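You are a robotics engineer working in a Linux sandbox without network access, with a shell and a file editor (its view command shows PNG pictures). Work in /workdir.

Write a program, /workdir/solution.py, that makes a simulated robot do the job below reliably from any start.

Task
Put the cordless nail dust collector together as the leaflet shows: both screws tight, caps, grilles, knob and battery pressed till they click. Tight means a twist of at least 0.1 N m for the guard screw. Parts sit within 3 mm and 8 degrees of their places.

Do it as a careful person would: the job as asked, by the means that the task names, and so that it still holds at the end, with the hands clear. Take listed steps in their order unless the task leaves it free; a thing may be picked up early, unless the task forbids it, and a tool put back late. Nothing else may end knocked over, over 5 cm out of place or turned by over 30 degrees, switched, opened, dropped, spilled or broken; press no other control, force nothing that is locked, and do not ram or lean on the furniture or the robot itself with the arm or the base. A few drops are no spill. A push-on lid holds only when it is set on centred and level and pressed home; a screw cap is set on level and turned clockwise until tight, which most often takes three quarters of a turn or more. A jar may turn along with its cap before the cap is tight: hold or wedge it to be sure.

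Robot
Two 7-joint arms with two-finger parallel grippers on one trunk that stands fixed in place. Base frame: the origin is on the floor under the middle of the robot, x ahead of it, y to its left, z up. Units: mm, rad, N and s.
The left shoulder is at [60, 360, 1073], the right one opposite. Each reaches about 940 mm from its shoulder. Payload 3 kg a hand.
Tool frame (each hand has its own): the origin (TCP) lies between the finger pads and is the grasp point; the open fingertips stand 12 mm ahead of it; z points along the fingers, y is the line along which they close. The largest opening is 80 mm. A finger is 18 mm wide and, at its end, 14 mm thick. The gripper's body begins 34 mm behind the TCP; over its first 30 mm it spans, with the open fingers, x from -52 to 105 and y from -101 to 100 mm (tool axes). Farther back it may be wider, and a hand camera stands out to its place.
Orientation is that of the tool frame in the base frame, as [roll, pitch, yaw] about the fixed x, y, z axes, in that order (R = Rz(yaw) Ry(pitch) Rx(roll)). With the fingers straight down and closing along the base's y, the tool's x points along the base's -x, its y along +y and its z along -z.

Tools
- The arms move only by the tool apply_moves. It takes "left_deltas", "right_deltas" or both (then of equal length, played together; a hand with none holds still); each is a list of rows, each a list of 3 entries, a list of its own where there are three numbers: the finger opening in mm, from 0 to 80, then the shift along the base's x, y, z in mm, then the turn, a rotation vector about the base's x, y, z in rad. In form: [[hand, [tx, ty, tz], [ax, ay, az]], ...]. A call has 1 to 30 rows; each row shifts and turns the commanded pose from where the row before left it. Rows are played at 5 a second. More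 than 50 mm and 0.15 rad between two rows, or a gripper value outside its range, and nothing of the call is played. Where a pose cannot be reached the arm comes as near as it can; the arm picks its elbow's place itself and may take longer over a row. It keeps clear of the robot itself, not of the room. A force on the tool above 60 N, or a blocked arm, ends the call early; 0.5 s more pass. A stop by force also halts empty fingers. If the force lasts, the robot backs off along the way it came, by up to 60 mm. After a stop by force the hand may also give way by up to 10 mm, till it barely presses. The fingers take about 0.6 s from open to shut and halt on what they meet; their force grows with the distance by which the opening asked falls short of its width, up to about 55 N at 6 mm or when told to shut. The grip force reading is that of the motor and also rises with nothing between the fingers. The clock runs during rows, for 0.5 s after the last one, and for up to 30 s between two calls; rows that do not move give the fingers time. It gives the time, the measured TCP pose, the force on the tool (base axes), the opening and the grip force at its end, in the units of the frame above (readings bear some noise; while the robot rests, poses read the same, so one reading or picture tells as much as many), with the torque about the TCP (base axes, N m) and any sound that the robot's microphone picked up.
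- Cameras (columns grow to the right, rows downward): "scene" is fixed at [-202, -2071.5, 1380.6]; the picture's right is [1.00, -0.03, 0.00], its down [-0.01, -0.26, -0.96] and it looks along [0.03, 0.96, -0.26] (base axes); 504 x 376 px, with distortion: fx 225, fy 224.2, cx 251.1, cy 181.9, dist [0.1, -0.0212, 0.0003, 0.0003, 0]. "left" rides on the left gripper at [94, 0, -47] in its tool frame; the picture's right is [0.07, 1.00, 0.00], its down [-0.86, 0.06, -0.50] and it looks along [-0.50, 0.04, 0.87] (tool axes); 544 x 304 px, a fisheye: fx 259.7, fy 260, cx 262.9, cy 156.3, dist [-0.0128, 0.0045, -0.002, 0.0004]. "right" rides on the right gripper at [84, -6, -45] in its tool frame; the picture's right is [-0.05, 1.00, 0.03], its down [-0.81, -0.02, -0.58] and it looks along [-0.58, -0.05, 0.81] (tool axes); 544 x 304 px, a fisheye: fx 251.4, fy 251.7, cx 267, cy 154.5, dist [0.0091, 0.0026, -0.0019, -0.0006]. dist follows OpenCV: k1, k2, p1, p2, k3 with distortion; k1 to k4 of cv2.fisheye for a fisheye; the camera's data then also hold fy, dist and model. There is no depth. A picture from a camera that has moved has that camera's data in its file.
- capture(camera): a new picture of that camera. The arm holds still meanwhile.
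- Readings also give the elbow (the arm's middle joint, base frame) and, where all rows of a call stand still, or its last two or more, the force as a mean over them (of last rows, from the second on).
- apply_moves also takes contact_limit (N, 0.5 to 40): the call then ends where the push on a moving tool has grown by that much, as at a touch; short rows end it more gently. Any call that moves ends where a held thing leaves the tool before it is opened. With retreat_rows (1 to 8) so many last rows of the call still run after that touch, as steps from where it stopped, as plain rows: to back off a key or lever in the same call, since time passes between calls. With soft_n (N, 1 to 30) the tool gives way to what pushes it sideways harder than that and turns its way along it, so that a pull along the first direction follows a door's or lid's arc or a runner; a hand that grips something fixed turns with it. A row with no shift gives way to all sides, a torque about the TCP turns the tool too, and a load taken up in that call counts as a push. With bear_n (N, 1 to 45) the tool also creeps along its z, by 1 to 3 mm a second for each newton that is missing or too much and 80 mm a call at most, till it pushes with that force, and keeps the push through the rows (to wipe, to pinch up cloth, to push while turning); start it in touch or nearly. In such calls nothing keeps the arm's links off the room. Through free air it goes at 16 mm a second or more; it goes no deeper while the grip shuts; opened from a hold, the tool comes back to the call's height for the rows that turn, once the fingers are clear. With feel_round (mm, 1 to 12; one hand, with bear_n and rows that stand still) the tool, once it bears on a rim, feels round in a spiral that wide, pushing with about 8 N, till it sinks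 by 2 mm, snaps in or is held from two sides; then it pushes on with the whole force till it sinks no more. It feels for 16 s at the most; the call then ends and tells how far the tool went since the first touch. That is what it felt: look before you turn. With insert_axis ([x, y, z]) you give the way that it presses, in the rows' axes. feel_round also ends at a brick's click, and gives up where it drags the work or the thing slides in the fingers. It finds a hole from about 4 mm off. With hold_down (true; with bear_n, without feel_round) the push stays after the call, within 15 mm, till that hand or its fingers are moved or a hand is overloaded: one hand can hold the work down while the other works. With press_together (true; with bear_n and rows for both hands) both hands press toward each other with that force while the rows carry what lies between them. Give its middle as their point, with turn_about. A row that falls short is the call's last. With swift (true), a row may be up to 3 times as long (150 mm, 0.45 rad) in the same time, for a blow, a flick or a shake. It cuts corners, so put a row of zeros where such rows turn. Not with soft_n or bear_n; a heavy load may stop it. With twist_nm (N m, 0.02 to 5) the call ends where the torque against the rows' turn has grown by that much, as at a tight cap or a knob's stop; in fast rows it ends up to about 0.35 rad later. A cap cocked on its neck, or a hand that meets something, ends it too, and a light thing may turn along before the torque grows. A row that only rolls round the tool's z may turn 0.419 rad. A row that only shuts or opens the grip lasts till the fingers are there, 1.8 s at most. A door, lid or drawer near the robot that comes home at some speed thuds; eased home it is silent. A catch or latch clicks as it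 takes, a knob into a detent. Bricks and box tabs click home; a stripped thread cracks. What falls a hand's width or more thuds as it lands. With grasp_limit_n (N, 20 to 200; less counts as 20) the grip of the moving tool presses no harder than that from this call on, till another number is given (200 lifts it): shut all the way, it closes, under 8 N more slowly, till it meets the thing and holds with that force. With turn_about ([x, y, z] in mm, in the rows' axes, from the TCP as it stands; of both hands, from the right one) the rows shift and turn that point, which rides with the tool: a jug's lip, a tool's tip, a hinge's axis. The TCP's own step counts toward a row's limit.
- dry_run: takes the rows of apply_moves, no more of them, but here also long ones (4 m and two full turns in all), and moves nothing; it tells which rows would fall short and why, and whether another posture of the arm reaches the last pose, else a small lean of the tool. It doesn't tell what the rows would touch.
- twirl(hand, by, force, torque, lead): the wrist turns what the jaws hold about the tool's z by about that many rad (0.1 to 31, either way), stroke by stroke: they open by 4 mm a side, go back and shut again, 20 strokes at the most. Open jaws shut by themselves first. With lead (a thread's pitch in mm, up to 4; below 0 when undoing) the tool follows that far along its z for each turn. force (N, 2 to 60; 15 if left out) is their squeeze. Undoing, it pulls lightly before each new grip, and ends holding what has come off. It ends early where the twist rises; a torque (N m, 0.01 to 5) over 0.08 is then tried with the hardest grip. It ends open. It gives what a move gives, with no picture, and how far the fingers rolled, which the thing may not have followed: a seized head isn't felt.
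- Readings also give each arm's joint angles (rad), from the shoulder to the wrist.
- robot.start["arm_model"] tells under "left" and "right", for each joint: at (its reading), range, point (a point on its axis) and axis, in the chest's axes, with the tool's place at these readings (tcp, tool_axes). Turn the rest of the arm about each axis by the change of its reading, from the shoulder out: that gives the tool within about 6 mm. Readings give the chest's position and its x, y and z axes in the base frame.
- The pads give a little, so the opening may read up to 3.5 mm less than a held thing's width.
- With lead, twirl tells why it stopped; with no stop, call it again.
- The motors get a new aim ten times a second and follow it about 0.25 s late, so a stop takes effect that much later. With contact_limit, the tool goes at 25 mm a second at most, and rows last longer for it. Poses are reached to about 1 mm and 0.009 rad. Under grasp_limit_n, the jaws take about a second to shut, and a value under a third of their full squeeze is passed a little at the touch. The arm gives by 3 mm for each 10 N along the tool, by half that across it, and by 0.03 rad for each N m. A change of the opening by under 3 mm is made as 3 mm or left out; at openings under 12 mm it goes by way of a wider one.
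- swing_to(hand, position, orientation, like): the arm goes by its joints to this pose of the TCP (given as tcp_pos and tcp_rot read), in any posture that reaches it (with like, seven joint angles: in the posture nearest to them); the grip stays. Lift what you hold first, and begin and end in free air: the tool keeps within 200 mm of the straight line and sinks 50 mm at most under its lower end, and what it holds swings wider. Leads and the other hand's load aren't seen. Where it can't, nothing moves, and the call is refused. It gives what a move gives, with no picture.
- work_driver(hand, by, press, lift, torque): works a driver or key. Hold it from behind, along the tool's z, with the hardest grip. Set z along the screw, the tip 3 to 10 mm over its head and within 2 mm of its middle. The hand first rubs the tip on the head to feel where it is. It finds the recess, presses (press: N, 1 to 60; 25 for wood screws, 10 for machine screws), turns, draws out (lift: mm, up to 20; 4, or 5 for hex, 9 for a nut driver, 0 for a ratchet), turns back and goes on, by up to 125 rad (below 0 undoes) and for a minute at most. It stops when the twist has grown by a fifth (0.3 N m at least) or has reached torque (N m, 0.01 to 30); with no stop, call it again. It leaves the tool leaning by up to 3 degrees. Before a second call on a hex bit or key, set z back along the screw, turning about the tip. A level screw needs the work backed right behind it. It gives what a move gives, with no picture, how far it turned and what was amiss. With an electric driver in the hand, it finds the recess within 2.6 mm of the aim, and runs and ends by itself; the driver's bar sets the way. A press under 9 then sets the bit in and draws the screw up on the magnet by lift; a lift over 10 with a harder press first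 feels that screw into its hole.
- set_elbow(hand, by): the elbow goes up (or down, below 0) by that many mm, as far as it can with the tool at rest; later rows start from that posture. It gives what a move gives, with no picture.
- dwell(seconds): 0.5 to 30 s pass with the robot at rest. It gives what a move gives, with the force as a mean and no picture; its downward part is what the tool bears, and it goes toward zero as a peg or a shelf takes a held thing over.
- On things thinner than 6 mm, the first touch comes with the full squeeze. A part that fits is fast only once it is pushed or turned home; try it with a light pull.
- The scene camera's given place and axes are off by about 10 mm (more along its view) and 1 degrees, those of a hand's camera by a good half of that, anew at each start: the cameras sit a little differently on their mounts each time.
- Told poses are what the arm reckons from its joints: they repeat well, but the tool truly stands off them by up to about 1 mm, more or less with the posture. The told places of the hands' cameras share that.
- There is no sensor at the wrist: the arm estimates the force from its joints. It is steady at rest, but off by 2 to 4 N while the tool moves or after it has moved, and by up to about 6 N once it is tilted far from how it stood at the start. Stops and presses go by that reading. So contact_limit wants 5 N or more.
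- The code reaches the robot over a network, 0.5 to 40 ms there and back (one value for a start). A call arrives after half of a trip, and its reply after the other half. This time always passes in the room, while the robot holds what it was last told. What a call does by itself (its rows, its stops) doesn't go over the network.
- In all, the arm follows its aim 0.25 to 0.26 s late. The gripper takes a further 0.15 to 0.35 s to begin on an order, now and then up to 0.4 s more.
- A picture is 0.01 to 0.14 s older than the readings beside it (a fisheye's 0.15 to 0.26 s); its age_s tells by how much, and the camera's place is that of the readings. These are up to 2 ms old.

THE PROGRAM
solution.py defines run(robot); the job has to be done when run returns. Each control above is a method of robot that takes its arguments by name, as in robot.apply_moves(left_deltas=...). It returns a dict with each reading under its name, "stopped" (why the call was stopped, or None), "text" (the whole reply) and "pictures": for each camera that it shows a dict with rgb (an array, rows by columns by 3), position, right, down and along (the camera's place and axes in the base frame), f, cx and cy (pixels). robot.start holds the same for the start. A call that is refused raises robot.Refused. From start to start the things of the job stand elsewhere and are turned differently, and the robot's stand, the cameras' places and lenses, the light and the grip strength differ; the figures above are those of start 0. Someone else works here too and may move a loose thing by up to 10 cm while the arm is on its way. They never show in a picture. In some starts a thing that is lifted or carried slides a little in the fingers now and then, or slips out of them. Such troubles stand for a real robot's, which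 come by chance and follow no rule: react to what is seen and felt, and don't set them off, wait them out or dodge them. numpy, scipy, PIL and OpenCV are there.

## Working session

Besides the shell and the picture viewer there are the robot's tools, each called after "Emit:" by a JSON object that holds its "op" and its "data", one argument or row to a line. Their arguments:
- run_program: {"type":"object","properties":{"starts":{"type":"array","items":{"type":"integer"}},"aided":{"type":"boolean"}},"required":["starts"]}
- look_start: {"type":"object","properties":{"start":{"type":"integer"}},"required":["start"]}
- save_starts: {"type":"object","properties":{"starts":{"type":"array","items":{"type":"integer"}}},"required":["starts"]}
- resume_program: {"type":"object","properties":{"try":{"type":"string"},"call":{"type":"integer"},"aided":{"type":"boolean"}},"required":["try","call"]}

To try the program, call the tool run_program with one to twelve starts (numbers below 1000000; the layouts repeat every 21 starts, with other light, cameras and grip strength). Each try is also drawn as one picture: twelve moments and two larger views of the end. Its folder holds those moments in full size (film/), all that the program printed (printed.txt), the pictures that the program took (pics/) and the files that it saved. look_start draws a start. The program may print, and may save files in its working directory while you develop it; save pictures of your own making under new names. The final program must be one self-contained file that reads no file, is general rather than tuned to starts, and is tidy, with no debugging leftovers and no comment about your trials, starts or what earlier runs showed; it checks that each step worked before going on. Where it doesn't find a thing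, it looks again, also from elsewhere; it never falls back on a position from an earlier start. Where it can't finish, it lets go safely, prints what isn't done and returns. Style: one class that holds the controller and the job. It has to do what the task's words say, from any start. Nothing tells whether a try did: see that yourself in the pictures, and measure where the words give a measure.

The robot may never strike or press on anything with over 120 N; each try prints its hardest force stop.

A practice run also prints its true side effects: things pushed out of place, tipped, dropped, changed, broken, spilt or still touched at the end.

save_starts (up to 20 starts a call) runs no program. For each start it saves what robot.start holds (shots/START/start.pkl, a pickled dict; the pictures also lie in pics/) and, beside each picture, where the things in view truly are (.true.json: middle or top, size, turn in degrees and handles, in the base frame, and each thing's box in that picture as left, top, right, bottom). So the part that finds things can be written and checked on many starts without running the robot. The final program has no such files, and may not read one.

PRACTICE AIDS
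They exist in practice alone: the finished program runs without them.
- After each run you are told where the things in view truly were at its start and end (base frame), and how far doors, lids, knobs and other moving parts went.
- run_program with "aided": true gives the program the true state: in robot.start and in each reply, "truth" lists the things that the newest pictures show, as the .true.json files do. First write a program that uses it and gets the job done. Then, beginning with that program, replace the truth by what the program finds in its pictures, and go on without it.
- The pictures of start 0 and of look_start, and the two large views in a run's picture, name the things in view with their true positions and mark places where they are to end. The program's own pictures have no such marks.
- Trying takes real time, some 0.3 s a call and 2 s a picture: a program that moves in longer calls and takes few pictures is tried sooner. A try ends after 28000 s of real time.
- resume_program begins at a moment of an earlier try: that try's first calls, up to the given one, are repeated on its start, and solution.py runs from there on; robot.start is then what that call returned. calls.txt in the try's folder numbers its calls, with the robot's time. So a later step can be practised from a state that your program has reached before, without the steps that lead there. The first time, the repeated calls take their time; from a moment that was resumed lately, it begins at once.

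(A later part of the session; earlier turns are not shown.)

```bash
cd /workdir && sed -n 420,900p src/e_job.py; cat src/f_run.py
```

```text
        hand.load.pose = pose
        self.let_go(hand, 46 * np.cross(np.cross(landing[:3, 2], pose[:3, 2]), Z) if hand.load.kind is REST else None)

    def put_down(self, hand, wanted):
        """Sets the load down at the wanted pose if the hand can, or else on a free spot."""
        kind, terrain = hand.load.kind, self.terrain()
        options = [(landing @ spin, s) for s in [stop(wanted)] + relays(kind, terrain, self.board)
                   for landing in s.landings for spin in (kind.spins if s.pose is wanted else HALF_TURNS)]
        landings = np.array([landing for landing, _ in options])
        costs = appraise(terrain, [hand.shoulder], landings @ inverse(hand.load.held), np.full(len(options), self.read(hand, 'width')),
                         carry_each(landings, kind.form.hull)[..., 2].min(1) - 3)
        landing, place = self.feasible(cheapest(costs + [2 * s.cost for _, s in options], options)).choice
        self.set_down(hand, landing, place.pose)

    def plan(self, part, goal, aside=False, avoid=None, without=None):
        """The next hop of the part on its way to the goal."""
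        kind, terrain = part.kind, self.terrain(part, without)
        doubts = self.doubts.setdefault(kind.name, np.zeros((2, len(GRIPS[kind.name]))))
        hop = next_hop(kind, terrain, self.shoulders, part.pose, goal, [], doubts, aside)
        if hop.cost > RELAY_COST + 3:
            stops = [s for s in relays(kind, terrain, self.board)
                     if avoid is None or length(carry(s.pose, kind.form.hull) - avoid).min() > 70]
            hop = next_hop(kind, terrain, self.shoulders, part.pose, goal, stops, doubts, aside)
        note('plan', part, hop.cost, self.hands[hop.arm], hop.way, 'direct' if hop.stop is goal else carry(inverse(self.board), hop.end[:3, 3]).round(), hop.start @ hop.grip.tool, hop.end @ hop.grip.tool)  #D
        return hop

    def goal(self, kind, seat):
        """Where the fingers take a part. They cannot follow a grille down beside the guard's tab."""
        return stop(self.housing @ seat @ shift(0, 0, 3 * (kind is GRILLE)), seat=True)

    def set_aside(self, part, avoid, *waiting):
        """Moves a part to a free spot of the board, away from the point to avoid. The waiting parts stay put."""
        self.locate(part)
        goal = self.goal(part.kind, part.kind.seats[0])
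        hop = self.clear_for(lambda other: self.plan(part, goal, True, avoid, other), middle_of(part), part, *waiting)
        self.set_down(self.pick(part, hop), hop.end, hop.stop.pose)

    def drag(self, part):
        """Drags the part a little toward more room with the shut fingertips. Tells whether that was possible."""
        plan = dragging(part.kind, self.terrain(part), self.shoulders, part.pose, self.board)
        note('drag', part, plan.cost, plan.choice)  #D
        if np.isfinite(plan.cost):
            top, stroke = carry(part.pose, part.kind.form.balance), plan.choice * (18 if part.kind in FLAT_TOPPED else 9)
            hand = self.touch(top - headroom(self.terrain(), 4, top) * Z - stroke / 3, self.hands)[0]
            self.press(hand, 8, self.tool(hand)[2, 3] - 3, ease=False)
            self.play((hand, self.rows(hand, steps(hand.aim, shift(*stroke) @ hand.aim, 3))), contact_limit=15)
            self.lift(hand, 30)
            part.pose = shift(*stroke / 2) @ part.pose
            self.locate(part)
        return np.isfinite(plan.cost)

    def ungraspable(self, part, *without):
        return np.isinf(self.pick_costs(part, self.terrain(part, *without), self.shoulders)).all()

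    def loosen(self, part):
        """Finds the part anew, and gives it room if fixed things or the screwdriver keep the hands from it."""
        self.locate(part)
        movable = [other for other in self.parts if other.kind is not DRIVER]
        for _ in range(10):
            if not self.ungraspable(part, *movable):
                break
            if self.draw_board():
                raise Setback('it lay out of reach')
            if not self.drag(part):
                break

    def clear_for(self, planner, point, *waiting):
        """The planner's plan; a part near the point that rules it out is first set aside."""
        def distance(other):
            return length(carry(other.pose, other.kind.form.hull) - point).min()

        plan = planner(None)
        if not np.isfinite(plan.cost) and len(waiting) < 3:
            others = sorted((other for other in self.loose(*waiting) if other.kind is not DRIVER), key=distance)[:3]
            culprits = [other for other in others if np.isfinite(planner(other).cost)]
            for other in (culprits or [other for other in others if distance(other) < 60])[:1]:
                self.set_aside(other, point, *waiting)
                plan = planner(None)
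        return self.feasible(plan)

    def fetch(self, part, goal):
        """Takes the part with a grip that leads to the goal, regripping as needed. Tells the hand and the landing."""
        for _ in range(5):
            self.loosen(part)
            hop = self.clear_for(lambda other: self.plan(part, goal, without=other), carry(part.pose, part.kind.form.balance), part)
            hand = self.pick(part, hop)
            if hop.stop is goal:
                return hand, hop.end
            self.set_down(hand, hop.end, hop.stop.pose)
        raise Setback('it does not come to lie the right way')

    # ------------------------------------------------------------ putting parts in

    def insert(self, hand, seat):
        """Sets the load into its seat, which is given in the housing's frame, and lets it go."""
        part, kind = hand.load, hand.load.kind
        entry = kind.entry + (kind.seats[0] - seat)[2, 3]
        self.sounds.clear()

        def tool_at(height):
            return housing @ shift(0, 0, height) @ seat @ inverse(part.held)

        def outside():
            return (self.tool(hand) - tool_at(entry - 2.5))[2, 3] > 0

        for _ in range(3):
            housing, views = self.housing, []
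            self.travel(hand, tool_at(entry + 30))
            for height in (6, 3):
                views.append(self.look(hand))
                self.see_load(hand, views)
                housing = self.find_housing_again([altered(v, screens=[*v.screens, (kind.form, v.tool @ part.held)]) for v in views])
                if not np.isfinite(crowding(self.terrain(), tool_at(4)[None], self.read(hand, 'width')[None] - 4)):
                    raise Setback('it has slid in the fingers')
                self.move(hand, tool_at(entry + height), stride=12)
            self.lower(hand, entry + 4, stride=2, limit=7)
            note('lowered', (self.tool(hand) - tool_at(0))[:3, 3], 'of', entry)  #D
            if (outside() or kind not in (FAN, GUARD, SCREW)) and not self.sounds:
                self.press(hand, 10 if kind is SCREW else 24 if kind is FILTER else 16, tool_at(-1)[2, 3])
                note('pushed', (self.tool(hand) - tool_at(0))[:3, 3])  #D
            if outside():
                self.play((hand, self.rows(hand, [hand.aim] * 3)), bear_n=12, feel_round=3, insert_axis=[0, 0, -1])
                note('felt round', (self.tool(hand) - tool_at(0))[:3, 3])  #D
            if not outside():
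                part.pose = housing @ seat
                return self.let_go(hand)
            self.lift(hand, 12)
        raise Setback('it does not go in')

    def sits_in(self, part, seat):
        """Whether the part lies in the seat, or on its way into it."""
        kind, pose = part.kind, inverse(self.housing @ seat) @ part.pose
        return (length(pose[:2, 3]) < 3 and pose[2, 3] < kind.entry + 1.5 and angle_between(pose[:3, 2], Z) < 12
                and (kind.turned or abs(pose[1, 0]) < .1))

    def check_seat(self, part, hand, seat):
        """Looks whether the part that the hand has just let go is in the seat."""
        view, form = self.look(hand), part.kind.form
        part.pose = self.find_housing_again([altered(view, screens=[*view.screens, (form, self.housing @ seat)])]) @ seat
        fit = fit_in_seat(part.kind, [view], part.pose, self.things()[:1])
        note('seated', fit.share, int(fit.extent), untwist(inverse(part.pose) @ fit.pose), **{part.kind.name: part.pose})  #D
        part.pose = fit.pose
        if fit.extent > 20 and (fit.share < .25 or not self.sits_in(part, seat)):
            raise Setback('it is not in its seat')

    @staticmethod
    def miss(part):
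        """A part that is not felt in its seat counts as loose again if that happens twice."""
        part.fitted, part.missed = None if part.missed else part.fitted, not part.missed
        raise Setback('it is not in its seat')

    def press_home(self, part):
        """Presses the part down from above and feels whether it is home."""
        kind, top = part.kind, carry(self.housing @ part.seat, part.kind.height * Z)
        hand, level = self.touch(top, self.hands, kind.entry)
        needs_click = kind.clicks and self.sounds[-1:] not in (['snap'], ['click'])
        if needs_click or kind in (FILTER, REST) or level > top[2] + 1.5:
            above_tip = self.tool(hand)[2, 3] - level
            level = self.press(hand, 54 if needs_click else 30, top[2] + above_tip - 5) - above_tip
        note('pressed', level - top[2], self.sounds)  #D
        self.move(hand, shift(0, 0, 30) @ hand.aim)
        if not -4.5 < level - top[2] < max(kind.entry - 2, 2):
            self.miss(part)
        if level - top[2] > 2:
            raise Setback('it stands proud')
        if kind.clicks and self.sounds[-1:] not in (['snap'], ['click']):
            raise Setback('it has not clicked')

    def mount(self, kind, number):
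        """Fetches a part of the kind and makes it fast in the seat of that number."""
        seat = kind.seats[number - 1]
        part = next((part for part in self.parts if part.kind is kind
                     and (part.fitted == number or not part.fitted and self.sits_in(part, seat))), None)
        if part is None:
            parts, goal = self.available(kind), self.goal(kind, seat)
            part = min(parts, key=lambda part: len(parts) > 1 and min(self.plan(part, goal).cost, 40)
                       - middle_of(part) @ (0, np.sign(seat[1, 3]) / 200, .3))
            hand, landing = self.fetch(part, goal)
            self.insert(hand, levelled(inverse(self.housing) @ landing))
            self.check_seat(part, hand, seat)
        if not part.fitted:
            part.fitted, part.seat = number, seat
        if kind is SCREW:
            self.run_down(part)
        elif kind is not FAN:
            self.press_home(part)

    # ------------------------------------------------------------ the screws

    def roll(self, hand, sink):
        """Rolls the wrist clockwise while it sinks, opens the fingers, and rolls back clear of the guard's collars."""
        start, end = hand.aim, shift(0, 0, -sink) @ hand.aim
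        turns = [turn(Z, angle) for angle in np.linspace(0, ROLL, 13)]
        self.play((hand, self.rows(hand, [shift(0, 0, -sink * k / 12) @ start @ turns[k] for k in range(1, 13)])))
        self.set_fingers(hand, 17)
        self.play((hand, self.rows(hand, shift(0, 0, 7) @ end @ (turns + turns[-1:])[::-1])))
        self.lower(hand, 7)

    def run_down(self, screw):
        """Turns the screw down with the fingers until its head lies on the guard."""
        for _ in range(3):
            point = carry(self.housing, (*screw.seat[:2, 3], SCREW.height))
            hand = min(self.hands, key=lambda hand: length(point - hand.shoulder))
            proud = self.touch(point - THREAD * Z, [hand], 10)[1] - (point[2] - THREAD) if screw.seat[2, 3] else THREAD - 1
            note('proud', proud)  #D
            if proud < -2.5 or proud > THREAD + 2:
                self.miss(screw)
            if proud < 1:
                return
            away = point - hand.shoulder
            yaw = np.degrees(np.arctan2(away[1], away[0])) - 45 * hand.side + ROLL / 2
            hand.opening, screw.seat = 20, shift(*screw.seat[:2, 3], -THREAD)
            self.travel(hand, shift(*point + (proud - THREAD + 9.3 + 16) * Z) @ turn(Z, yaw) @ DOWN)
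            if self.lower(hand, 16, stride=3, limit=6) > 2:
                self.lift(hand, 20)
                raise Setback('the fingers met something')
            for _ in range(int(proud / PITCH * 360 / ROLL) + 2):
                self.set_fingers(hand, 0, grasp_limit_n=20 if proud > 0 else 200)
                if abs(self.read(hand, 'width') - 10) > 2.5:
                    break
                self.roll(hand, PITCH * ROLL / 360 * (self.tool(hand)[2, 3] > point[2] - THREAD + 9.9))
                proud -= PITCH * ROLL / 360
            self.let_go(hand)
        raise Setback('it does not turn down')

    def head_of(self, screw):
        return self.housing @ screw.seat @ shift(0, 0, SCREW.height)

    def aim_driver(self, hand, screw, bearing):
        """Brings the screwdriver's tip over the screw while the other hand watches. Tells the tool's poses for a stroke."""
        driver, watcher = hand.load, self.other(hand)
        head = self.head_of(screw)
        stroke = inverse(self.housing) @ self.feasible(driver_stroke(self.terrain(), hand.shoulder, head, driver.held, bearing)).choice
        self.travel(hand, self.housing @ shift(0, 0, 22) @ stroke[0] @ inverse(driver.held))
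        first, second = self.feasible(onlooking(self.terrain(), watcher.shoulder, head[:3, 3], hand.aim)).choice
        views = [self.look_from(watcher, first, alone=False)]
        self.move(watcher, second)
        views.append(self.look(watcher))
        self.park(watcher)
        tool = self.tool(hand)
        poses = [tool @ turn(X, a) @ turn(Y, b) @ driver.held for a in spread(6, 1.2) for b in spread(14, 1.2)]
        poses = sweep(views, DRIVER.form, poses, lattice(spread(5, .6), spread(5, .6), spread(9, 1.5)), 6)
        fit = best_fit(views, DRIVER.form, poses, (5, 5, 3, 3, 3, .1), reaches=(2, 1.5))
        note('tip', fit.share, (fit.pose - tool @ driver.held)[:3, 3], rotation_of(fit.pose @ inverse(tool @ driver.held)), driver=fit.pose)  #D
        if fit.share < LIKELY:
            raise Setback('the screwdriver has slid in the fingers')
        driver.held = inverse(tool) @ fit.pose
        return self.find_housing_again(views, height=3) @ stroke @ inverse(driver.held)

    def drive(self, hand, stroke):
        """Sets the screwdriver into the screw and makes the stroke. Tells whether the screw came tight."""
        self.move(hand, shift(0, 0, 14) @ stroke[0])
        self.lower(hand, 22, stride=2, limit=6)
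        self.press(hand, 12, stroke[0][2, 3] - 8, ease=False)
        pressed, twists, tight = shift(*(hand.aim - stroke[0])[:3, 3]), [self.read(hand, 'moment')[2]], False
        for before, tool in itertools.pairwise(sum((steps(*ends) for ends in itertools.pairwise(stroke)), [stroke[0]])):
            if not self.play((hand, self.rows(hand, [pressed @ tool]))):
                break
            twists.append(self.read(hand, 'moment')[2])
            if twists[-1] - np.median(twists[:-3] or twists[:1]) > TIGHT:
                self.play((hand, self.rows(hand, [pressed @ before] * 2)))
                tight = twists[-1] - self.read(hand, 'moment')[2] > .6 * TIGHT
                note('eased', self.read(hand, 'moment')[2])  #D
                if tight:
                    break
                self.play((hand, self.rows(hand, [pressed @ tool])))
        note('twists', ' '.join('%.2f' % t for t in twists), self.read(hand, 'joint angles'))  #D
        self.lift(hand, 30)
        return tight

    def tighten(self):
        """Tightens both screws with the screwdriver, which the hand holds crosswise."""
        driver, slack = self.available(DRIVER)[0], [part for part in self.parts if part.kind is SCREW and not part.tight]
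        if 'driver' not in self.places:
            self.locate(driver)
            self.places['driver'] = inverse(self.board) @ driver.pose
        if slack:
            hand = self.fetch(driver, stop(self.head_of(slack[0]), seat=True))[0]
            for screw in slack:
                for bearing in (55, 55, 35, 55, 15, 55):
                    screw.tight = screw.tight or self.drive(hand, self.aim_driver(hand, screw, bearing))
                if not screw.tight:
                    raise Setback('a screw does not come tight')
            self.put_down(hand, self.board @ self.places['driver'])

    def lay_back_driver(self):
        """Makes sure that the screwdriver lies where it lay."""
        driver, place = self.available(DRIVER)[0], self.board @ self.places['driver']
        for _ in range(3):
            self.locate(driver)
            if length(middle_of(driver) - carry(place, DRIVER.form.middle)) < 22 and angle_between(driver.pose[:3, 2], place[:3, 2]) < 16:
                return
            self.set_down(*self.fetch(driver, stop(place)), place)
        raise Setback('the screwdriver does not stay in its place')

    # ------------------------------------------------------------ bringing the work within reach

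    def rides(self, part):
        """Whether the part lies on the board rather than on the table."""
        return inside(SHAPES['board'], self.board, [[*middle_of(part)[:2], self.board[2, 3] + BOARD - 5]])[0]

    def follow_board(self, motion):
        for part in filter(self.rides, self.loose()):
            part.pose = motion @ part.pose
        self.board = motion @ self.board
        return motion

    def slide_board(self, distance):
        """Pushes the board away from the robot, or toward it, by its two blocks."""
        blocks, way = SHAPES['blocks'].solids[::-1], np.sign(distance)
        tools = [self.clear_for(lambda other: pushing(self.terrain(other), hand.shoulder, self.board, block, way),
                                carry(self.board, block.hull.mean(0))).choice for hand, block in zip(self.hands, blocks)]
        for hand, tool in zip(self.hands, tools):
            hand.opening = 0
            self.travel(hand, shift(0, 0, 40) @ tool, alone=hand is self.hands[0])
            if self.lower(hand, 40) > 3:
                raise Setback('the fingers met something')
        before, gone, whole = -np.inf, 0, abs(distance) + 10
        while before + 1.5 < gone < whole - 7:
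            slides = [shift(*self.board[:3, 0] * way * d) for d in np.arange(whole, gone + 1, -4)[::-1]]
            self.play(*[(hand, self.rows(hand, slides @ tool)) for hand, tool in zip(self.hands, tools)], contact_limit=40)
            before, gone = gone, np.mean([length((self.tool(hand) - tool)[:2, 3]) for hand, tool in zip(self.hands, tools)])
        gone = way * max(gone - 7, 0)
        self.housing = self.follow_board(shift(*self.board[:3, 0] * gone)) @ self.housing
        for step in (-5 * way * self.board[:3, 0], 50 * Z):
            self.play(*[(hand, self.rows(hand, steps(hand.aim, shift(*step) @ hand.aim, 15))) for hand in self.hands])
        reckoned = self.housing
        self.find_housing_again([self.look_from(self.hands[1], self.housing @ shift(-100, y, 160) @ DOWN) for y in (-70, 20)])
        self.follow_board(self.housing @ inverse(reckoned))
        note('slid', gone)  #D
        if abs(gone - distance) > 12:
            raise Setback('the board does not slide')

    def push_board_back(self):
        if abs(self.drawn()) > 12:
            self.slide_board(self.drawn())

    def pick_costs(self, part, terrain, shoulders):
        return (picks(part.kind, terrain, shoulders, part.pose)[0] + [grip.cost for grip in GRIPS[part.kind.name]]).min(1)

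    def before_board(self, distance):
        """The parts that the board would push along the table if it were drawn nearer by the distance."""
        hulls = [(part, carry(inverse(self.board) @ part.pose, part.kind.form.hull)) for part in self.loose()]
        return [part for part, hull in hulls if distance and part.kind is not DRIVER and
                ((hull[:, 0] < -168) & (hull[:, 0] > -185 - distance) & (hull[:, 2] < BOARD - 5)).any()]

    def draw_board(self):
        """Draws the board nearer if parts or seats lie at the end of the arms' reach. Tells how far."""
        distances = np.array([d for d in (0, 18, 30, 50, 70, 90, 110, 128) if d + self.drawn() < 130 or not d])
        shoulders = [shoulder + (d - 6) * self.board[:3, 0] for d in distances for shoulder in self.shoulders]
        costs = np.interp(distances, (0, 90, 130), (0, 3, 9)) + 6 * (distances > 0) + [4 * len(self.before_board(d)) for d in distances]
        for part in filter(self.rides, self.loose()):
            if length((middle_of(part) - self.shoulders)[:, :2]).min() > 730:
                costs += np.minimum(self.pick_costs(part, self.terrain(part), shoulders), 40).reshape(-1, 2).min(1)
        for seat in SCREW.seats + KNOB.seats + BATTERY.seats:
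            tool = self.housing @ shift(*seat[:2, 3], 30) @ DOWN
            efforts = np.reshape([strain(self.terrain(), shoulder, tool[None]) for shoulder in shoulders], (-1, 2)).min(1)
            costs += np.minimum(efforts, 5 if seat[0, 3] > 50 else 40)
        distance = distances[costs.argmin()]
        note('draw', distance, costs, *self.before_board(distance))  #D
        if distance:
            for part in self.before_board(distance):
                self.set_aside(part, carry(self.board, (-90, 310, BOARD)))
            self.slide_board(-distance)
        return distance

    def free_hemmed_parts(self):
        """Moves parts away from the housing that the parts put in before them would keep the hand from."""
        for part in self.loose():
            if part.kind in PARTS[3:] and (np.abs(carry(inverse(self.housing), middle_of(part))[:2]) < (200, 230)).all():
                earlier = [(kind.form, self.housing @ seat) for kind in PARTS[:PARTS.index(part.kind)] for seat in kind.seats]
                fixed = self.things(*self.parts) + [(SHAPES['board'], self.board)]
                now, later = (self.pick_costs(part, make_terrain(things, self.board[2, 3] + TABLE), self.shoulders).min()
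                              for things in (fixed, fixed + earlier))
                note('hemmed?', part, now, later)  #D
                if later > now + 6:
                    self.set_aside(part, middle_of(part))

    # ------------------------------------------------------------ the job

    def empty_hands(self):
        """Puts whatever a hand holds back where it was taken, or else on a free spot."""
        for hand in self.hands:
            with suppress(Setback, self.robot.Refused):
                if hand.load and self.read(hand, 'width') < 4:
                    self.lose(hand)
                if hand.load:
                    self.put_down(hand, hand.load.pose)
            with suppress(Setback):
                if hand.load:
                    self.lower(hand, 300)
                    self.let_go(hand)

    def persist(self, step, *arguments):
        """Does a step; after a setback, takes a new look at everything and tries again."""
        for attempt in range(ATTEMPTS):
            try:
                if attempt and self.places:
                    self.look_again()
                return step(*arguments)
            except (Setback, self.robot.Refused) as setback:
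                note('SETBACK', setback)  #D
                reason = setback
                self.empty_hands()
        raise Setback(reason)

    def work_through(self, tasks):
        for number, (name, *step) in enumerate(tasks):
            if name in self.done: continue  #D
            checkpoint(self, name)  #D
            try:
                self.doubts.clear()
                self.persist(*step)
            except Setback as setback:
                return print(f'Stopped because {setback}. Not done:', ', '.join(task[0] for task in tasks[number:]))
            self.done.append(name)  #D

    def work(self):
        tasks = [('find the housing', self.survey), ('find the parts', self.count_parts),
                 ('draw the board nearer', self.draw_board), ('make room', self.free_hemmed_parts)]
        for kind in PARTS:
            tasks += [(f'fit {kind.name} {number + 1}', self.mount, kind, number + 1) for number in range(len(kind.seats))]
            if kind is SCREW:
                tasks += [('tighten the screws', self.tighten), ('lay the screwdriver back', self.lay_back_driver)]
        self.work_through(tasks)
        if self.places:
            self.work_through([('push the board back', self.push_board_back)])
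        self.work_through([(f'take the {hand.name} hand away', self.park, hand) for hand in self.hands])


def run(robot):
    Assembler(robot).work()
```

```bash
cd /workdir && cat src/d_planning.py
```

```text
# ---------------------------------------------------------------- where a hand can go

SIDE = {'left': 1, 'right': -1}
DOWN = turn(Y, 180)
REACH, FINGERTIP = 12, 12.5
SPARE = 8
CAMERA = np.array([88, 0, -45])
MAP_CORNER, MAP_SIZE = np.array([200, -900]), np.array([1100, 1700])


def sheet(x_from, x_to, half_y, z, step=10):
    return lattice(np.linspace(x_from, x_to, int((x_to - x_from) / step) + 2),
                   np.linspace(-half_y, half_y, int(2 * half_y / step) + 2), [z])


BODY = np.vstack([sheet(-19, 19, 104, -33.5), lattice((-30, 30), spread(100, 14), [-100]),
                  sheet(-52, -24, 17, -44), sheet(-53, -52, 17, -77), sheet(76, 103, 22, -42), sheet(110, 111, 22, -62),
                  lattice((-34, 34), (-88, -60, 60, 88), [-125]),
                  [turn(Z, a)[:3, 0] * 47 - Z * z for a in range(0, 360, 30) for z in (104, 135, 170, 220, 280)]])
FINGER = np.vstack([lattice(spread(9, 3), np.linspace(0, 14.5 + SPARE / 2, 7), [FINGERTIP])]
                   + [lattice(spread(9.5, 4.75), (0, back / 2, back), [z])
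                      for z, back in ((5, 20), (-3, 22), (-12, 26), (-24, 30))])


def finger_points(widths):
    """Points of both fingers, over their way from a little open to shut on the widths."""
    one = FINGER + np.multiply.outer(widths, Y / 2)[..., None, :]
    return np.concatenate([one, one * (1, -1, 1)], -2)


def carry_each(poses, points):
    return points @ poses[:, :3, :3].transpose(0, 2, 1) + poses[:, None, :3, 3]


def make_terrain(things, table):
    """The height of the things over each square mm of the table, as it is and widened by several margins.

    A further layer tells how bad each place is for something to fall on.
    """
    heights = np.full(MAP_SIZE, table, np.float32)
    for form, pose in things:
        back = inverse(pose)
        rise = SLABS @ back[:3, 2] + 1e-9
        for solid in form.solids:
            corners = np.clip(carry(pose, solid.hull)[:, :2] - MAP_CORNER, 0, MAP_SIZE - 2).astype(int)
            window = tuple(slice(a, b + 2) for a, b in zip(corners.min(0), corners.max(0)))
            start = ((np.moveaxis(np.mgrid[window], 0, -1) + MAP_CORNER) @ back[:3, :2].T + back[:3, 3]) @ SLABS.T
            near, far = (solid.low - .5 - start) / rise, (solid.high + .5 - start) / rise
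            bottom, top = np.minimum(near, far).max(-1), np.maximum(near, far).min(-1)
            heights[window] = np.maximum(heights[window], np.where(bottom < top, top, 0))
    relief = heights - np.float32(table + BOARD - TABLE)
    hazard = cv2.blur(np.clip(relief / 15, 0, 1), (30, 30)) + cv2.blur(np.clip(-relief, 0, 4), (80, 80))
    return {'hazard': hazard, **{margin: cv2.dilate(heights, disc(margin)) for margin in (0, 2, 4, 6, 9, 15)}}


def cells(points):
    x, y = ((points[..., axis] - (MAP_CORNER[axis] - .5)).astype(int) for axis in (0, 1))
    return x * MAP_SIZE[1] + y


def headroom(terrain, margin, points):
    """How far the points are above whatever stands within the margin of them."""
    return points[..., 2] - terrain[margin].take(cells(points), mode='clip')


def strain(terrain, shoulder, tools):
    """How awkward the arm's easiest posture is at each pose of the tool; infinite where it has none."""
    roll = np.arange(-195, 106, 7.5)
    sine, cosine = np.sin(np.radians(roll))[:, None], np.cos(np.radians(roll))[:, None]
    x, y, z, place = (tools[:, None, :3, column] for column in range(4))
    outward = -cosine * x - np.sign(shoulder[1]) * sine * y
    wrist = place - 207 * z - 88 * outward
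    span, line = length(wrist - shoulder), unit(wrist - shoulder)
    crook = np.arccos(np.clip((392.8 ** 2 + span ** 2 - 326.6 ** 2) / (2 * 392.8 * span), -1, 1)) + .2116
    ahead, aside = dot(line, z), dot(line, outward)
    opening = np.cos(crook) / np.hypot(ahead, aside)
    room = headroom(terrain, 15, wrist[..., None, :] + lattice((-25, 25), (-25, 25), [0])).min(-1)
    costs = []
    for branch in BOTH:
        bend = np.arctan2(aside, ahead) + branch * np.arccos(np.minimum(opening, 1))
        forearm = np.cos(bend)[..., None] * z + np.sin(bend)[..., None] * outward
        elbow = line * np.cos(crook)[..., None] - forearm
        swivel = angle_between(elbow, Z - line * line[..., 2:])
        winding = angle_between(np.cross(z, outward), np.cross(line, elbow))
        cost = ((swivel / 70) ** 2 + (winding / 150) ** 2 + ((roll + 45) / 170) ** 4
                + (np.maximum(span - 665, 0) / 28) ** 2 + 4 * np.maximum(.3 - bend, 0))
        possible = (opening < 1) & (span < 711) & (swivel < 75) & (winding < 145) & (bend > -.3) & (room > 65)
        costs.append(np.where(possible, cost, np.inf).min(1))
    return np.minimum(*costs)


def crowding(terrain, tools, widths):
    """How close the hand comes to things at each pose of the tool; infinite where it would touch."""
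    body, tips = carry_each(tools, BODY), carry_each(tools, finger_points(widths))
    cost = np.zeros(len(tools))
    for penalty, beside_tips, beside_body, below_body in ((np.inf, 2, 6, 1.5), (2.5, 4, 9, 3.5), (.6, 6, 15, 10)):
        cost[headroom(terrain, beside_body, body).min(1) < below_body] += penalty
        cost[headroom(terrain, beside_tips, tips).min(1) < -3] += penalty
    return cost


def appraise(terrain, shoulders, tools, widths, floors=0):
    """For each arm, the cost of each pose of the tool. The fingertips must stay above the floors."""
    costs = np.full((len(shoulders), len(tools)), np.inf)
    lowest = tools[:, 2, 3] - dot(np.abs(tools[:, 2, :3]), np.stack(np.broadcast_arrays(9, widths / 2 + 14, FINGERTIP), -1))
    candidates = np.flatnonzero((tools[:, 2, 2] < -.24) & (np.abs(tools[:, 2, 1]) < .6) & (lowest > floors - .4))
    for batch in np.array_split(candidates, len(candidates) // 1000 + 1):
        cost = crowding(terrain, tools[batch], widths[batch]) + 1.5 * (1 + tools[batch, 2, 2]) + 2 * np.abs(tools[batch, 2, 1])
        batch, cost = batch[np.isfinite(cost)], cost[np.isfinite(cost)]
        for arm, shoulder in enumerate(shoulders):
            costs[arm, batch] = cost + strain(terrain, shoulder, tools[batch])
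    return costs


def way_out(tool):
    """The most upward direction that runs along the fingers' pads."""
    return unit(Z - tool[:3, 1] * tool[2, 1])


def lean_and_yaw(tool):
    """Splits the tool's turn into a lean from straight down and a yaw."""
    lean = unit(np.cross(-Z, tool[:3, 2])) * angle_between(-Z, tool[:3, 2])
    return lean, rotation_of(twist(np.r_[0, 0, 0, -lean]) @ tool @ DOWN)[2]


def route(shoulder, start, goal):
    """Poses from start to goal, along which the wrist turns the way that its range allows."""
    ends = []
    for tool in (start, goal):
        lean, yaw = lean_and_yaw(tool)
        away = tool[:3, 3] - shoulder
        middle = np.degrees(np.arctan2(away[1], away[0])) - 45 * np.sign(shoulder[1])
        ends.append(np.r_[tool[:3, 3], lean, (yaw - middle + 180) % 360 - 180 + middle])
    count = int(max(length((ends[1] - ends[0])[:3]) / 42, length((ends[1] - ends[0])[3:]) / 7)) + 1
    return np.array([twist(values) @ turn(Z, values[6]) @ DOWN for values in np.linspace(*ends, 4 * count + 1)])


def flight(terrain, shoulder, start, goal, points, load, floor):
    """Poses that take the points of the hand and of its load up, over the floor and all things, and down to the goal.

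    A load stays low, and over the bare board where it can.
    """
    tools = route(shoulder, start, goal)
    bows = lattice(spread(90, 30), spread(90, 30), [0])[:, None] * np.sin(np.linspace(0, np.pi, len(tools)))[:, None]
    hazards = terrain['hazard'].take(cells(carry_each(tools, load) + bows[:, :, None]), mode='clip').sum(-1) / max(len(load), 1)
    costs = length(bows).max(1) / 15 + dot(hazards[:, 1:] + .15, length(np.diff(tools[:, :3, 3] + bows, axis=1)))
    apart = np.abs(np.subtract.outer(*[np.arange(len(tools))] * 2))
    for bow in bows[[*costs.argsort(), len(bows) // 2]]:
        way = tools.copy()
        way[:, :3, 3] += bow
        swept = carry_each(way, np.vstack([points, load]))
        room = np.minimum(headroom(terrain, 15, swept) - 14, swept[..., 2] - floor).min(1)
        room[[0, -1]] = np.minimum(room[[0, -1]], 0 if len(load) else np.inf)
        needed = (way[:, 2, 3] - room - 9 * np.maximum(apart - (3 if len(load) else 6), 0)).max(1)
        way[:, 2, 3] = needed if len(load) else np.maximum(way[:, 2, 3], needed)
        if np.isfinite(strain(terrain, shoulder, way[4:-1:4])).all():
            break
    return [way[0]] * int(way[0, 2, 3] > start[2, 3]) + [*way[::4], way[-1], goal]


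def steps(start, goal, stride=48., swing=8.4):
    """Evenly spaced poses after start up to goal."""
    change = np.r_[goal[:3, 3] - start[:3, 3], rotation_of(goal @ inverse(start))]
    count = int(max(length(change[:3]) / stride, length(change[3:]) / swing)) + 1
    return [shift(*start[:3, 3]) @ twist(change * k / count) @ shift(*-start[:3, 3]) @ start for k in range(1, count + 1)]


def within_reach(terrain, shoulder, tool):
    """The tool's pose, drawn toward the shoulder until the arm gets there with ease."""
    inward = unit((shoulder - tool[:3, 3]) * (1, 1, 0))
    tools = np.array([shift(*inward * distance) @ tool for distance in range(0, 250, 10)])
    return tools[(strain(terrain, shoulder, tools) + np.arange(len(tools))).argmin()]


def cheapest(costs, choices):
    arm, best = np.unravel_index(costs.argmin(), costs.shape)
    return Record(cost=costs.min(), arm=arm, choice=choices[best])


def viewpoints(terrain, shoulders, target, radius, floor, ridge):
    """An arm, and two poses of its tool side by side from which its camera has a clear, close look at the target.

    Where the direction of a ridge is given, they stand well to either side of it.
    """
    options = lattice((0, 15, 30), range(0, 360, 20), (0, 15), (.42, .75), np.array([95, 110, 130, 160]) + .8 * radius)
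    tools = np.array([shift(*target) @ turn(Y, -lean) @ turn(Z, yaw) @ turn(Y, pitch) @ DOWN
                      @ shift(*distance * (slant * X - Z) - CAMERA) for lean, yaw, pitch, slant, distance in options])
    pairs = [tools @ shift(0, (27 + .3 * radius + 50 * length(ridge)) * side, 0) for side in BOTH]
    sight = carry_each(tools, CAMERA[None])[:, 0] - target
    costs = np.tile(.035 * length(sight) + (angle_between(sight, Z) / 25) ** 2 + 6 * (tools[:, :3, 1] @ ridge) ** 2,
                    (len(shoulders), 1))
    for poses in pairs:
        swept = carry_each(poses, np.vstack([BODY, finger_points(80)]))
        rays = target + (carry_each(poses, CAMERA[None]) - target) * np.linspace(.3, 1, 12)[:, None]
        clear = (headroom(terrain, 15, swept).min(1) > 14) & (swept[..., 2].min(1) > floor)
        costs += np.where(clear, 0, np.inf) + sum(2 * (headroom(terrain, m, rays).min(1) < 0) for m in (0, 9, 15))
        costs += [strain(terrain, shoulder, poses) / 3 for shoulder in shoulders]
    return cheapest(costs, np.stack(pairs, 1))


def pressing(terrain, shoulders, point, aims):
    """An arm, and a pose of its tool that sets the shut fingertips on the point."""
    options = lattice((0, 8, 16, 26), range(0, 360, 15))
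    tools = np.array([shift(*point) @ turn(Z, yaw) @ turn(Y, side * lean) @ shift(-8.5 * side * (lean > 0), 0, REACH) @ DOWN
                      for side in BOTH for lean, yaw in options])
    effort = [length(tools[:, :3, 3] - aim[:3, 3]) / 300 + angle_between(tools[:, :3, 0], aim[:3, 0]) / 120 for aim in aims]
    return cheapest(appraise(terrain, shoulders, tools, np.zeros(len(tools))) + effort + np.tile(options[:, 0], 2) / 8, tools)


def pushing(terrain, shoulder, board, block, way):
    """A pose of the tool that sets the shut fingers beside a block of the board, to push it that way along x."""
    low, high = block.hull.min(0), block.hull.max(0)
    options = lattice((5, 8, 11), spread((high - low)[1] / 2 + 2, 6), range(0, 360, 90))
    sideways = options[:, 2] % 180 > 0
    tools = np.array([board @ shift((low if way > 0 else high)[0] - way * (gap + 9.5 + 11 * thick), (low + high)[1] / 2 + y,
                                    BOARD + FINGERTIP + 2.5) @ turn(Z, yaw) @ DOWN for (gap, y, yaw), thick in zip(options, sideways)])
    return cheapest(appraise(terrain, [shoulder], tools, np.zeros(len(tools))) + np.abs(options) @ (.1, .02, 0) + sideways, tools)


def onlooking(terrain, shoulder, target, busy):
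    """Two poses from which a hand watches the target from different sides while the other hand is busy above it."""
    tools = np.array([shift(*target) @ turn(Z, yaw) @ shift(-100, 0, 110) @ turn(Y, -38) @ DOWN for yaw in range(0, 360, 10)])
    points = np.vstack([BODY, finger_points(80)[::5]])
    gaps = np.array([cdist(swept, carry(busy, points)).min() for swept in carry_each(tools, points)])
    costs = appraise(terrain, [shoulder], tools, np.full(len(tools), 80))[0] + np.where(gaps > 45, 100 / gaps, np.inf)
    costs += angle_between(tools[:, :2, 2], (target - shoulder)[:2] - 400 * np.sign(shoulder[1]) * Y[:2]) ** 2 / 2000
    pairs = np.array([(first, (first + apart) % 36) for first in range(36) for apart in (7, 5, 3)])
    return cheapest((costs[pairs].sum(1) + np.tile((0, 1, 5), 36))[None], tools[pairs])


# ---------------------------------------------------------------- how to hold and move a part

def grip(tool, width, cost, seats=True):
    """A way to hold a part, with the camera on either side. seats: it is exact enough to seat the part."""
    return [Record(tool=tool @ DOWN @ turn(Z, a), width=width, cost=cost, seats=seats) for a in (0, 180)]


def leaning_grips(width, floor, leans, frame=np.eye(4), cost=0.):
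    """Grips across the part's axis, leaning toward x, with the fingers' low corner at the floor."""
    corners = np.interp(leans, (0, 15, 30, 45, 70), (9, 7, 5, 4.5, -1))
    return [g for lean, corner in zip(leans, corners) for g in
            grip(frame @ shift(corner, 0, floor) @ turn(Y, lean) @ shift(-9, 0, FINGERTIP), width, cost + min(lean, 30) / 25)]


def tumbling_grips(width, height, floor):
    leans = (0, 10, 20, 32, 44, 56, 68)
    return (leaning_grips(width, floor, leans) + leaning_grips(width, floor, leans, shift(0, 0, height) @ UPSIDE_DOWN)
            + grip(shift(FINGERTIP - 6, 0, height / 2) @ ON_SIDE, width, 1.5))


GRIPS = {
    'fan': leaning_grips(18, 9, (0, 10, 20, 32)),
    'cap': tumbling_grips(17, 10, 1.3),
    'guard': leaning_grips(8, 11, (0, 10, 20, 32, 42)),
    'screw': leaning_grips(11, 11.2, [0]) + grip(shift(-4.6, 0, 8.8) @ turn(Y, 74) @ shift(-9, 0, FINGERTIP), 11, 1) + [
        g for yaw in range(0, 360, 30) for lean in (0, 15, 30) for g in
        grip(turn(Y, -74) @ shift(10, 0, -2) @ turn(Z, yaw) @ shift(9 - lean / 6, 0, 0) @ turn(Y, lean)
             @ shift(-9, 0, FINGERTIP), 11 + 5 * abs(np.sin(np.radians(yaw))),
             2 + lean / 15 + 3 * abs(np.sin(np.radians(yaw))), False)]
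    + leaning_grips(11, .8, (0, 15, 26, 38, 48), shift(0, 0, 15) @ UPSIDE_DOWN),
    'filter': leaning_grips(70, 9.5, (0, 10, 20, 32, 42), turn(Z, 90)) + leaning_grips(50, 6, (0, 10, 20, 32, 42)),
    'grille': leaning_grips(56, 4.5, (0, 10, 20, 32, 42)) + leaning_grips(76, 3, (0, 10, 20, 32, 42), turn(Z, 90), 4),
    'battery': leaning_grips(60, 30, (0, 10, 20, 32, 45, 58, 70, 76)) + grip(shift(7, 0, 23) @ ON_SIDE, 60, 0, False)
    + grip(shift(7, 0, 23) @ ON_SIDE @ turn(Z, 90), 46, 0, False) + leaning_grips(20, 30, (0, 15, 30), turn(Z, 90)),
    'knob': tumbling_grips(26, 16, 4),
    'rest': [g for roll, width in ((0, 34), (90, 24)) for depth in (18, 10) for y in (0, 20, -20)
             for yaw, leans in ((90, (0, 15)), (-90, [15])) for g in
             leaning_grips(width, 29 - width / 2 - depth, leans, shift(0, y, 21) @ turn(Y, roll) @ turn(Z, yaw), (abs(y) + 18 - depth) / 15)],
    'driver': [g for lean in (50, 56, 62) for z in (166, 172) for g in
               grip(shift(0, 0, z) @ turn(Y, -lean) @ shift(0, 0, 3), 33, (lean - 50) / 8)[:1]]
    + [g for lean in (70, 90, 110) for z, width in ((114, 27), (150, 32), (170, 33)) for g in
       grip(shift(0, 0, z) @ turn(Y, -lean) @ shift(0, 0, 5), width, (abs(lean - 90) + abs(z - 150)) / 20, False)],
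}
TOPPLING = {'cap': (0, 10, -10, 20, -20), 'knob': (0, 10, -10, 20, -20), 'battery': (0, 7, -7), 'rest': (0, 15, -15, 31, -31),
            'screw': (0, 30, 40)}
RELAY_COST = 4
HALF_TURNS = np.array([turn(Z, 0), turn(Z, 180)])


def free_spots(terrain, board, count=12):
    """The middles of the widest bare patches of the board, except behind the housing."""
    points = carry(board, lattice(np.arange(-174, 166, 2), spread(444, 2), [BOARD])).reshape(170, -1, 3)
    room = cv2.distanceTransform((np.abs(headroom(terrain, 0, points)) < 2.5).astype(np.uint8), cv2.DIST_L2, 5) * 2
    room[130:, 130:-130] = 0
    spots = []
    while len(spots) < count and room.max() > 24:
        spots.append(points[np.unravel_index(room.argmax(), room.shape)])
        room[length(points - spots[-1]) < 85] = 0
    return spots


def stop(pose, landings=None, cost=0., seat=False):
    """A pose that a part can rest in, and the poses from which it settles there when let go."""
    return Record(pose=pose, landings=landings or [pose], cost=cost, seat=seat)


def relays(kind, terrain, board):
    """The stops on the bare board where the part can be set down and taken anew."""
    stops, level = [], board[2, 3] + BOARD
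    for spot, attitude in itertools.product(free_spots(terrain, board, 18), kind.attitudes[:1 if kind is SCREW else None]):
        brink = max(*np.abs(carry(inverse(board), spot)[:2]) - (85, 360), 0) / 25
        for yaw in range(0, 360 if kind.turned or attitude is ON_SIDE else 180, 30 if kind.form.radius < 60 else 15):
            pose = resting(kind.form, board @ turn(Z, yaw) @ attitude, spot, level)
            footprint = carry(pose, kind.form.sparse) * (1, 1, 0) + level * Z
            if headroom(terrain, 9, footprint).min() > -2.5 and headroom(terrain, 0, footprint).max() < 2.5:
                tilts = TOPPLING.get(kind.name, [0])[:1 if kind is REST and attitude[2, 2] > .99 else None]
                stops.append(stop(pose, [resting(kind.form, pose @ turn(Y, a), spot, level) for a in tilts],
                                  RELAY_COST + (headroom(terrain, 15, footprint).min() < -2.5) + brink))
    return stops


def holds(kind, terrain, shoulders, groups, spins):
    """For each group of a part's poses, each arm and each grip: the least cost, and the pose that has it."""
    grips = GRIPS[kind.name]
    poses = np.array([pose @ spin for group in groups for pose in group for spin in spins])
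    floors = np.repeat([carry(pose, kind.form.hull)[:, 2].min() for group in groups for pose in group], len(spins) * len(grips))
    tilts = np.repeat([angle_between(pose[:3, 2], group[0][:3, 2]) for group in groups for pose in group], len(spins))
    tools = (poses[:, None] @ np.array([g.tool for g in grips])).reshape(-1, 4, 4)
    costs = appraise(terrain, shoulders, tools, np.tile([g.width for g in grips], len(poses)), floors)
    costs = costs.reshape(len(shoulders), len(poses), -1) + tilts[:, None] / 12
    ends = np.cumsum([0] + [len(group) * len(spins) for group in groups])
    return (np.array([costs[:, a:b].min(1) for a, b in zip(ends, ends[1:])]),
            np.array([poses[a + costs[:, a:b].argmin(1)] for a, b in zip(ends, ends[1:])]))


def picks(kind, terrain, shoulders, pose):
    """For each arm and each grip: the least cost of taking the part, and its pose once the fingers have shut.

    The shutting fingers can roll the wrist rest a little.
    """
    rolls = (0, 10, -10, 20, -20) if kind is REST and pose[2, 2] < .99 else [0]
    costs, poses = holds(kind, terrain, shoulders, [[pose @ shift(0, 0, 21) @ turn(Y, a) @ shift(0, 0, -21) for a in rolls]], kind.spins)
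    return costs[0], poses[0]


def dragging(kind, terrain, shoulders, pose, board):
    """The direction in which a hemmed-in part comes within the hands' grasp soonest."""
    ways, hull = np.array([(board @ turn(Z, angle))[:3, 0] for angle in range(0, 360, 30)]), carry(pose, kind.form.sparse)
    costs, least = np.full((1, len(ways)), np.inf), min(headroom(terrain, 0, hull).min(), 0) - 3
    for index, way in enumerate(ways):
        for distance in (12, 24, 45, 75):
            if distance > 8 * costs.min() or headroom(terrain, 0, hull + np.arange(3, distance, 3)[:, None, None] * way).min() < least:
                break
            cost = picks(kind, terrain, shoulders, shift(*distance * way) @ pose)[0].min() + distance / 8
            costs[0, index] = min(costs[0, index], cost)
    return cheapest(costs, ways)


def next_hop(kind, terrain, shoulders, start, goal, stops, doubts, aside=False):
    """The first pick and place on the cheapest way from start to goal, by way of any of the stops.

    doubts adds a cost for each arm and grip at the start. With aside, the hop must end on a stop.
    """
    grips, places = GRIPS[kind.name], [goal] + stops
    costs, poses = {}, {}
    for action, groups in (('take', [[s.pose] for s in places]), ('put', [s.landings for s in places])):
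        found = [holds(kind, terrain, shoulders, some, spins) for some, spins in
                 ((groups[:1], kind.spins), (groups[1:], HALF_TURNS)) if some]
        costs[action], poses[action] = (np.concatenate(column) for column in zip(*found))
    costs['put'] += [[[s.cost + (g.cost if g.seats or not s.seat else np.inf) for g in grips]] for s in places]
    remaining = np.r_[0, np.full(len(stops), 50. if aside else np.inf)]
    for _ in range(3):
        onward = (costs['put'] + remaining[:, None, None]).min(0)
        remaining = np.minimum(remaining, (costs['take'] + onward).min((1, 2)))
    remaining[0] = np.inf if aside else 0
    first, spun = picks(kind, terrain, shoulders, start)
    total = first + doubts + costs['put'] + remaining[:, None, None]
    place, arm, way = np.unravel_index(total.argmin(), total.shape)
    return Record(cost=total.min(), arm=arm, way=way, grip=grips[way], start=spun[arm, way],
                  end=poses['put'][place, arm, way], stop=places[place])


def driver_stroke(terrain, shoulder, head, held, bearing):
    """The poses of the screwdriver, its tip on a screw's head, along a good quarter of a clockwise turn.

    The fingers point about bearing degrees inward of the arm's own direction, which keeps the wrist bent.
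    """
    poses = head @ DRIVER.spins[::-1]
    tools = poses @ inverse(held)
    best = carry(turn(Z, -bearing * np.sign(shoulder[1])), head[:3, 3] - shoulder)
    costs = appraise(terrain, [shoulder], tools, np.full(36, 33))[0] + (angle_between(tools[:, :2, 2], best[:2]) / 60) ** 2
    strokes = (np.arange(36)[:, None] + np.arange(11)) % 36
    return cheapest(costs[strokes].mean(1)[None], poses[strokes])
```

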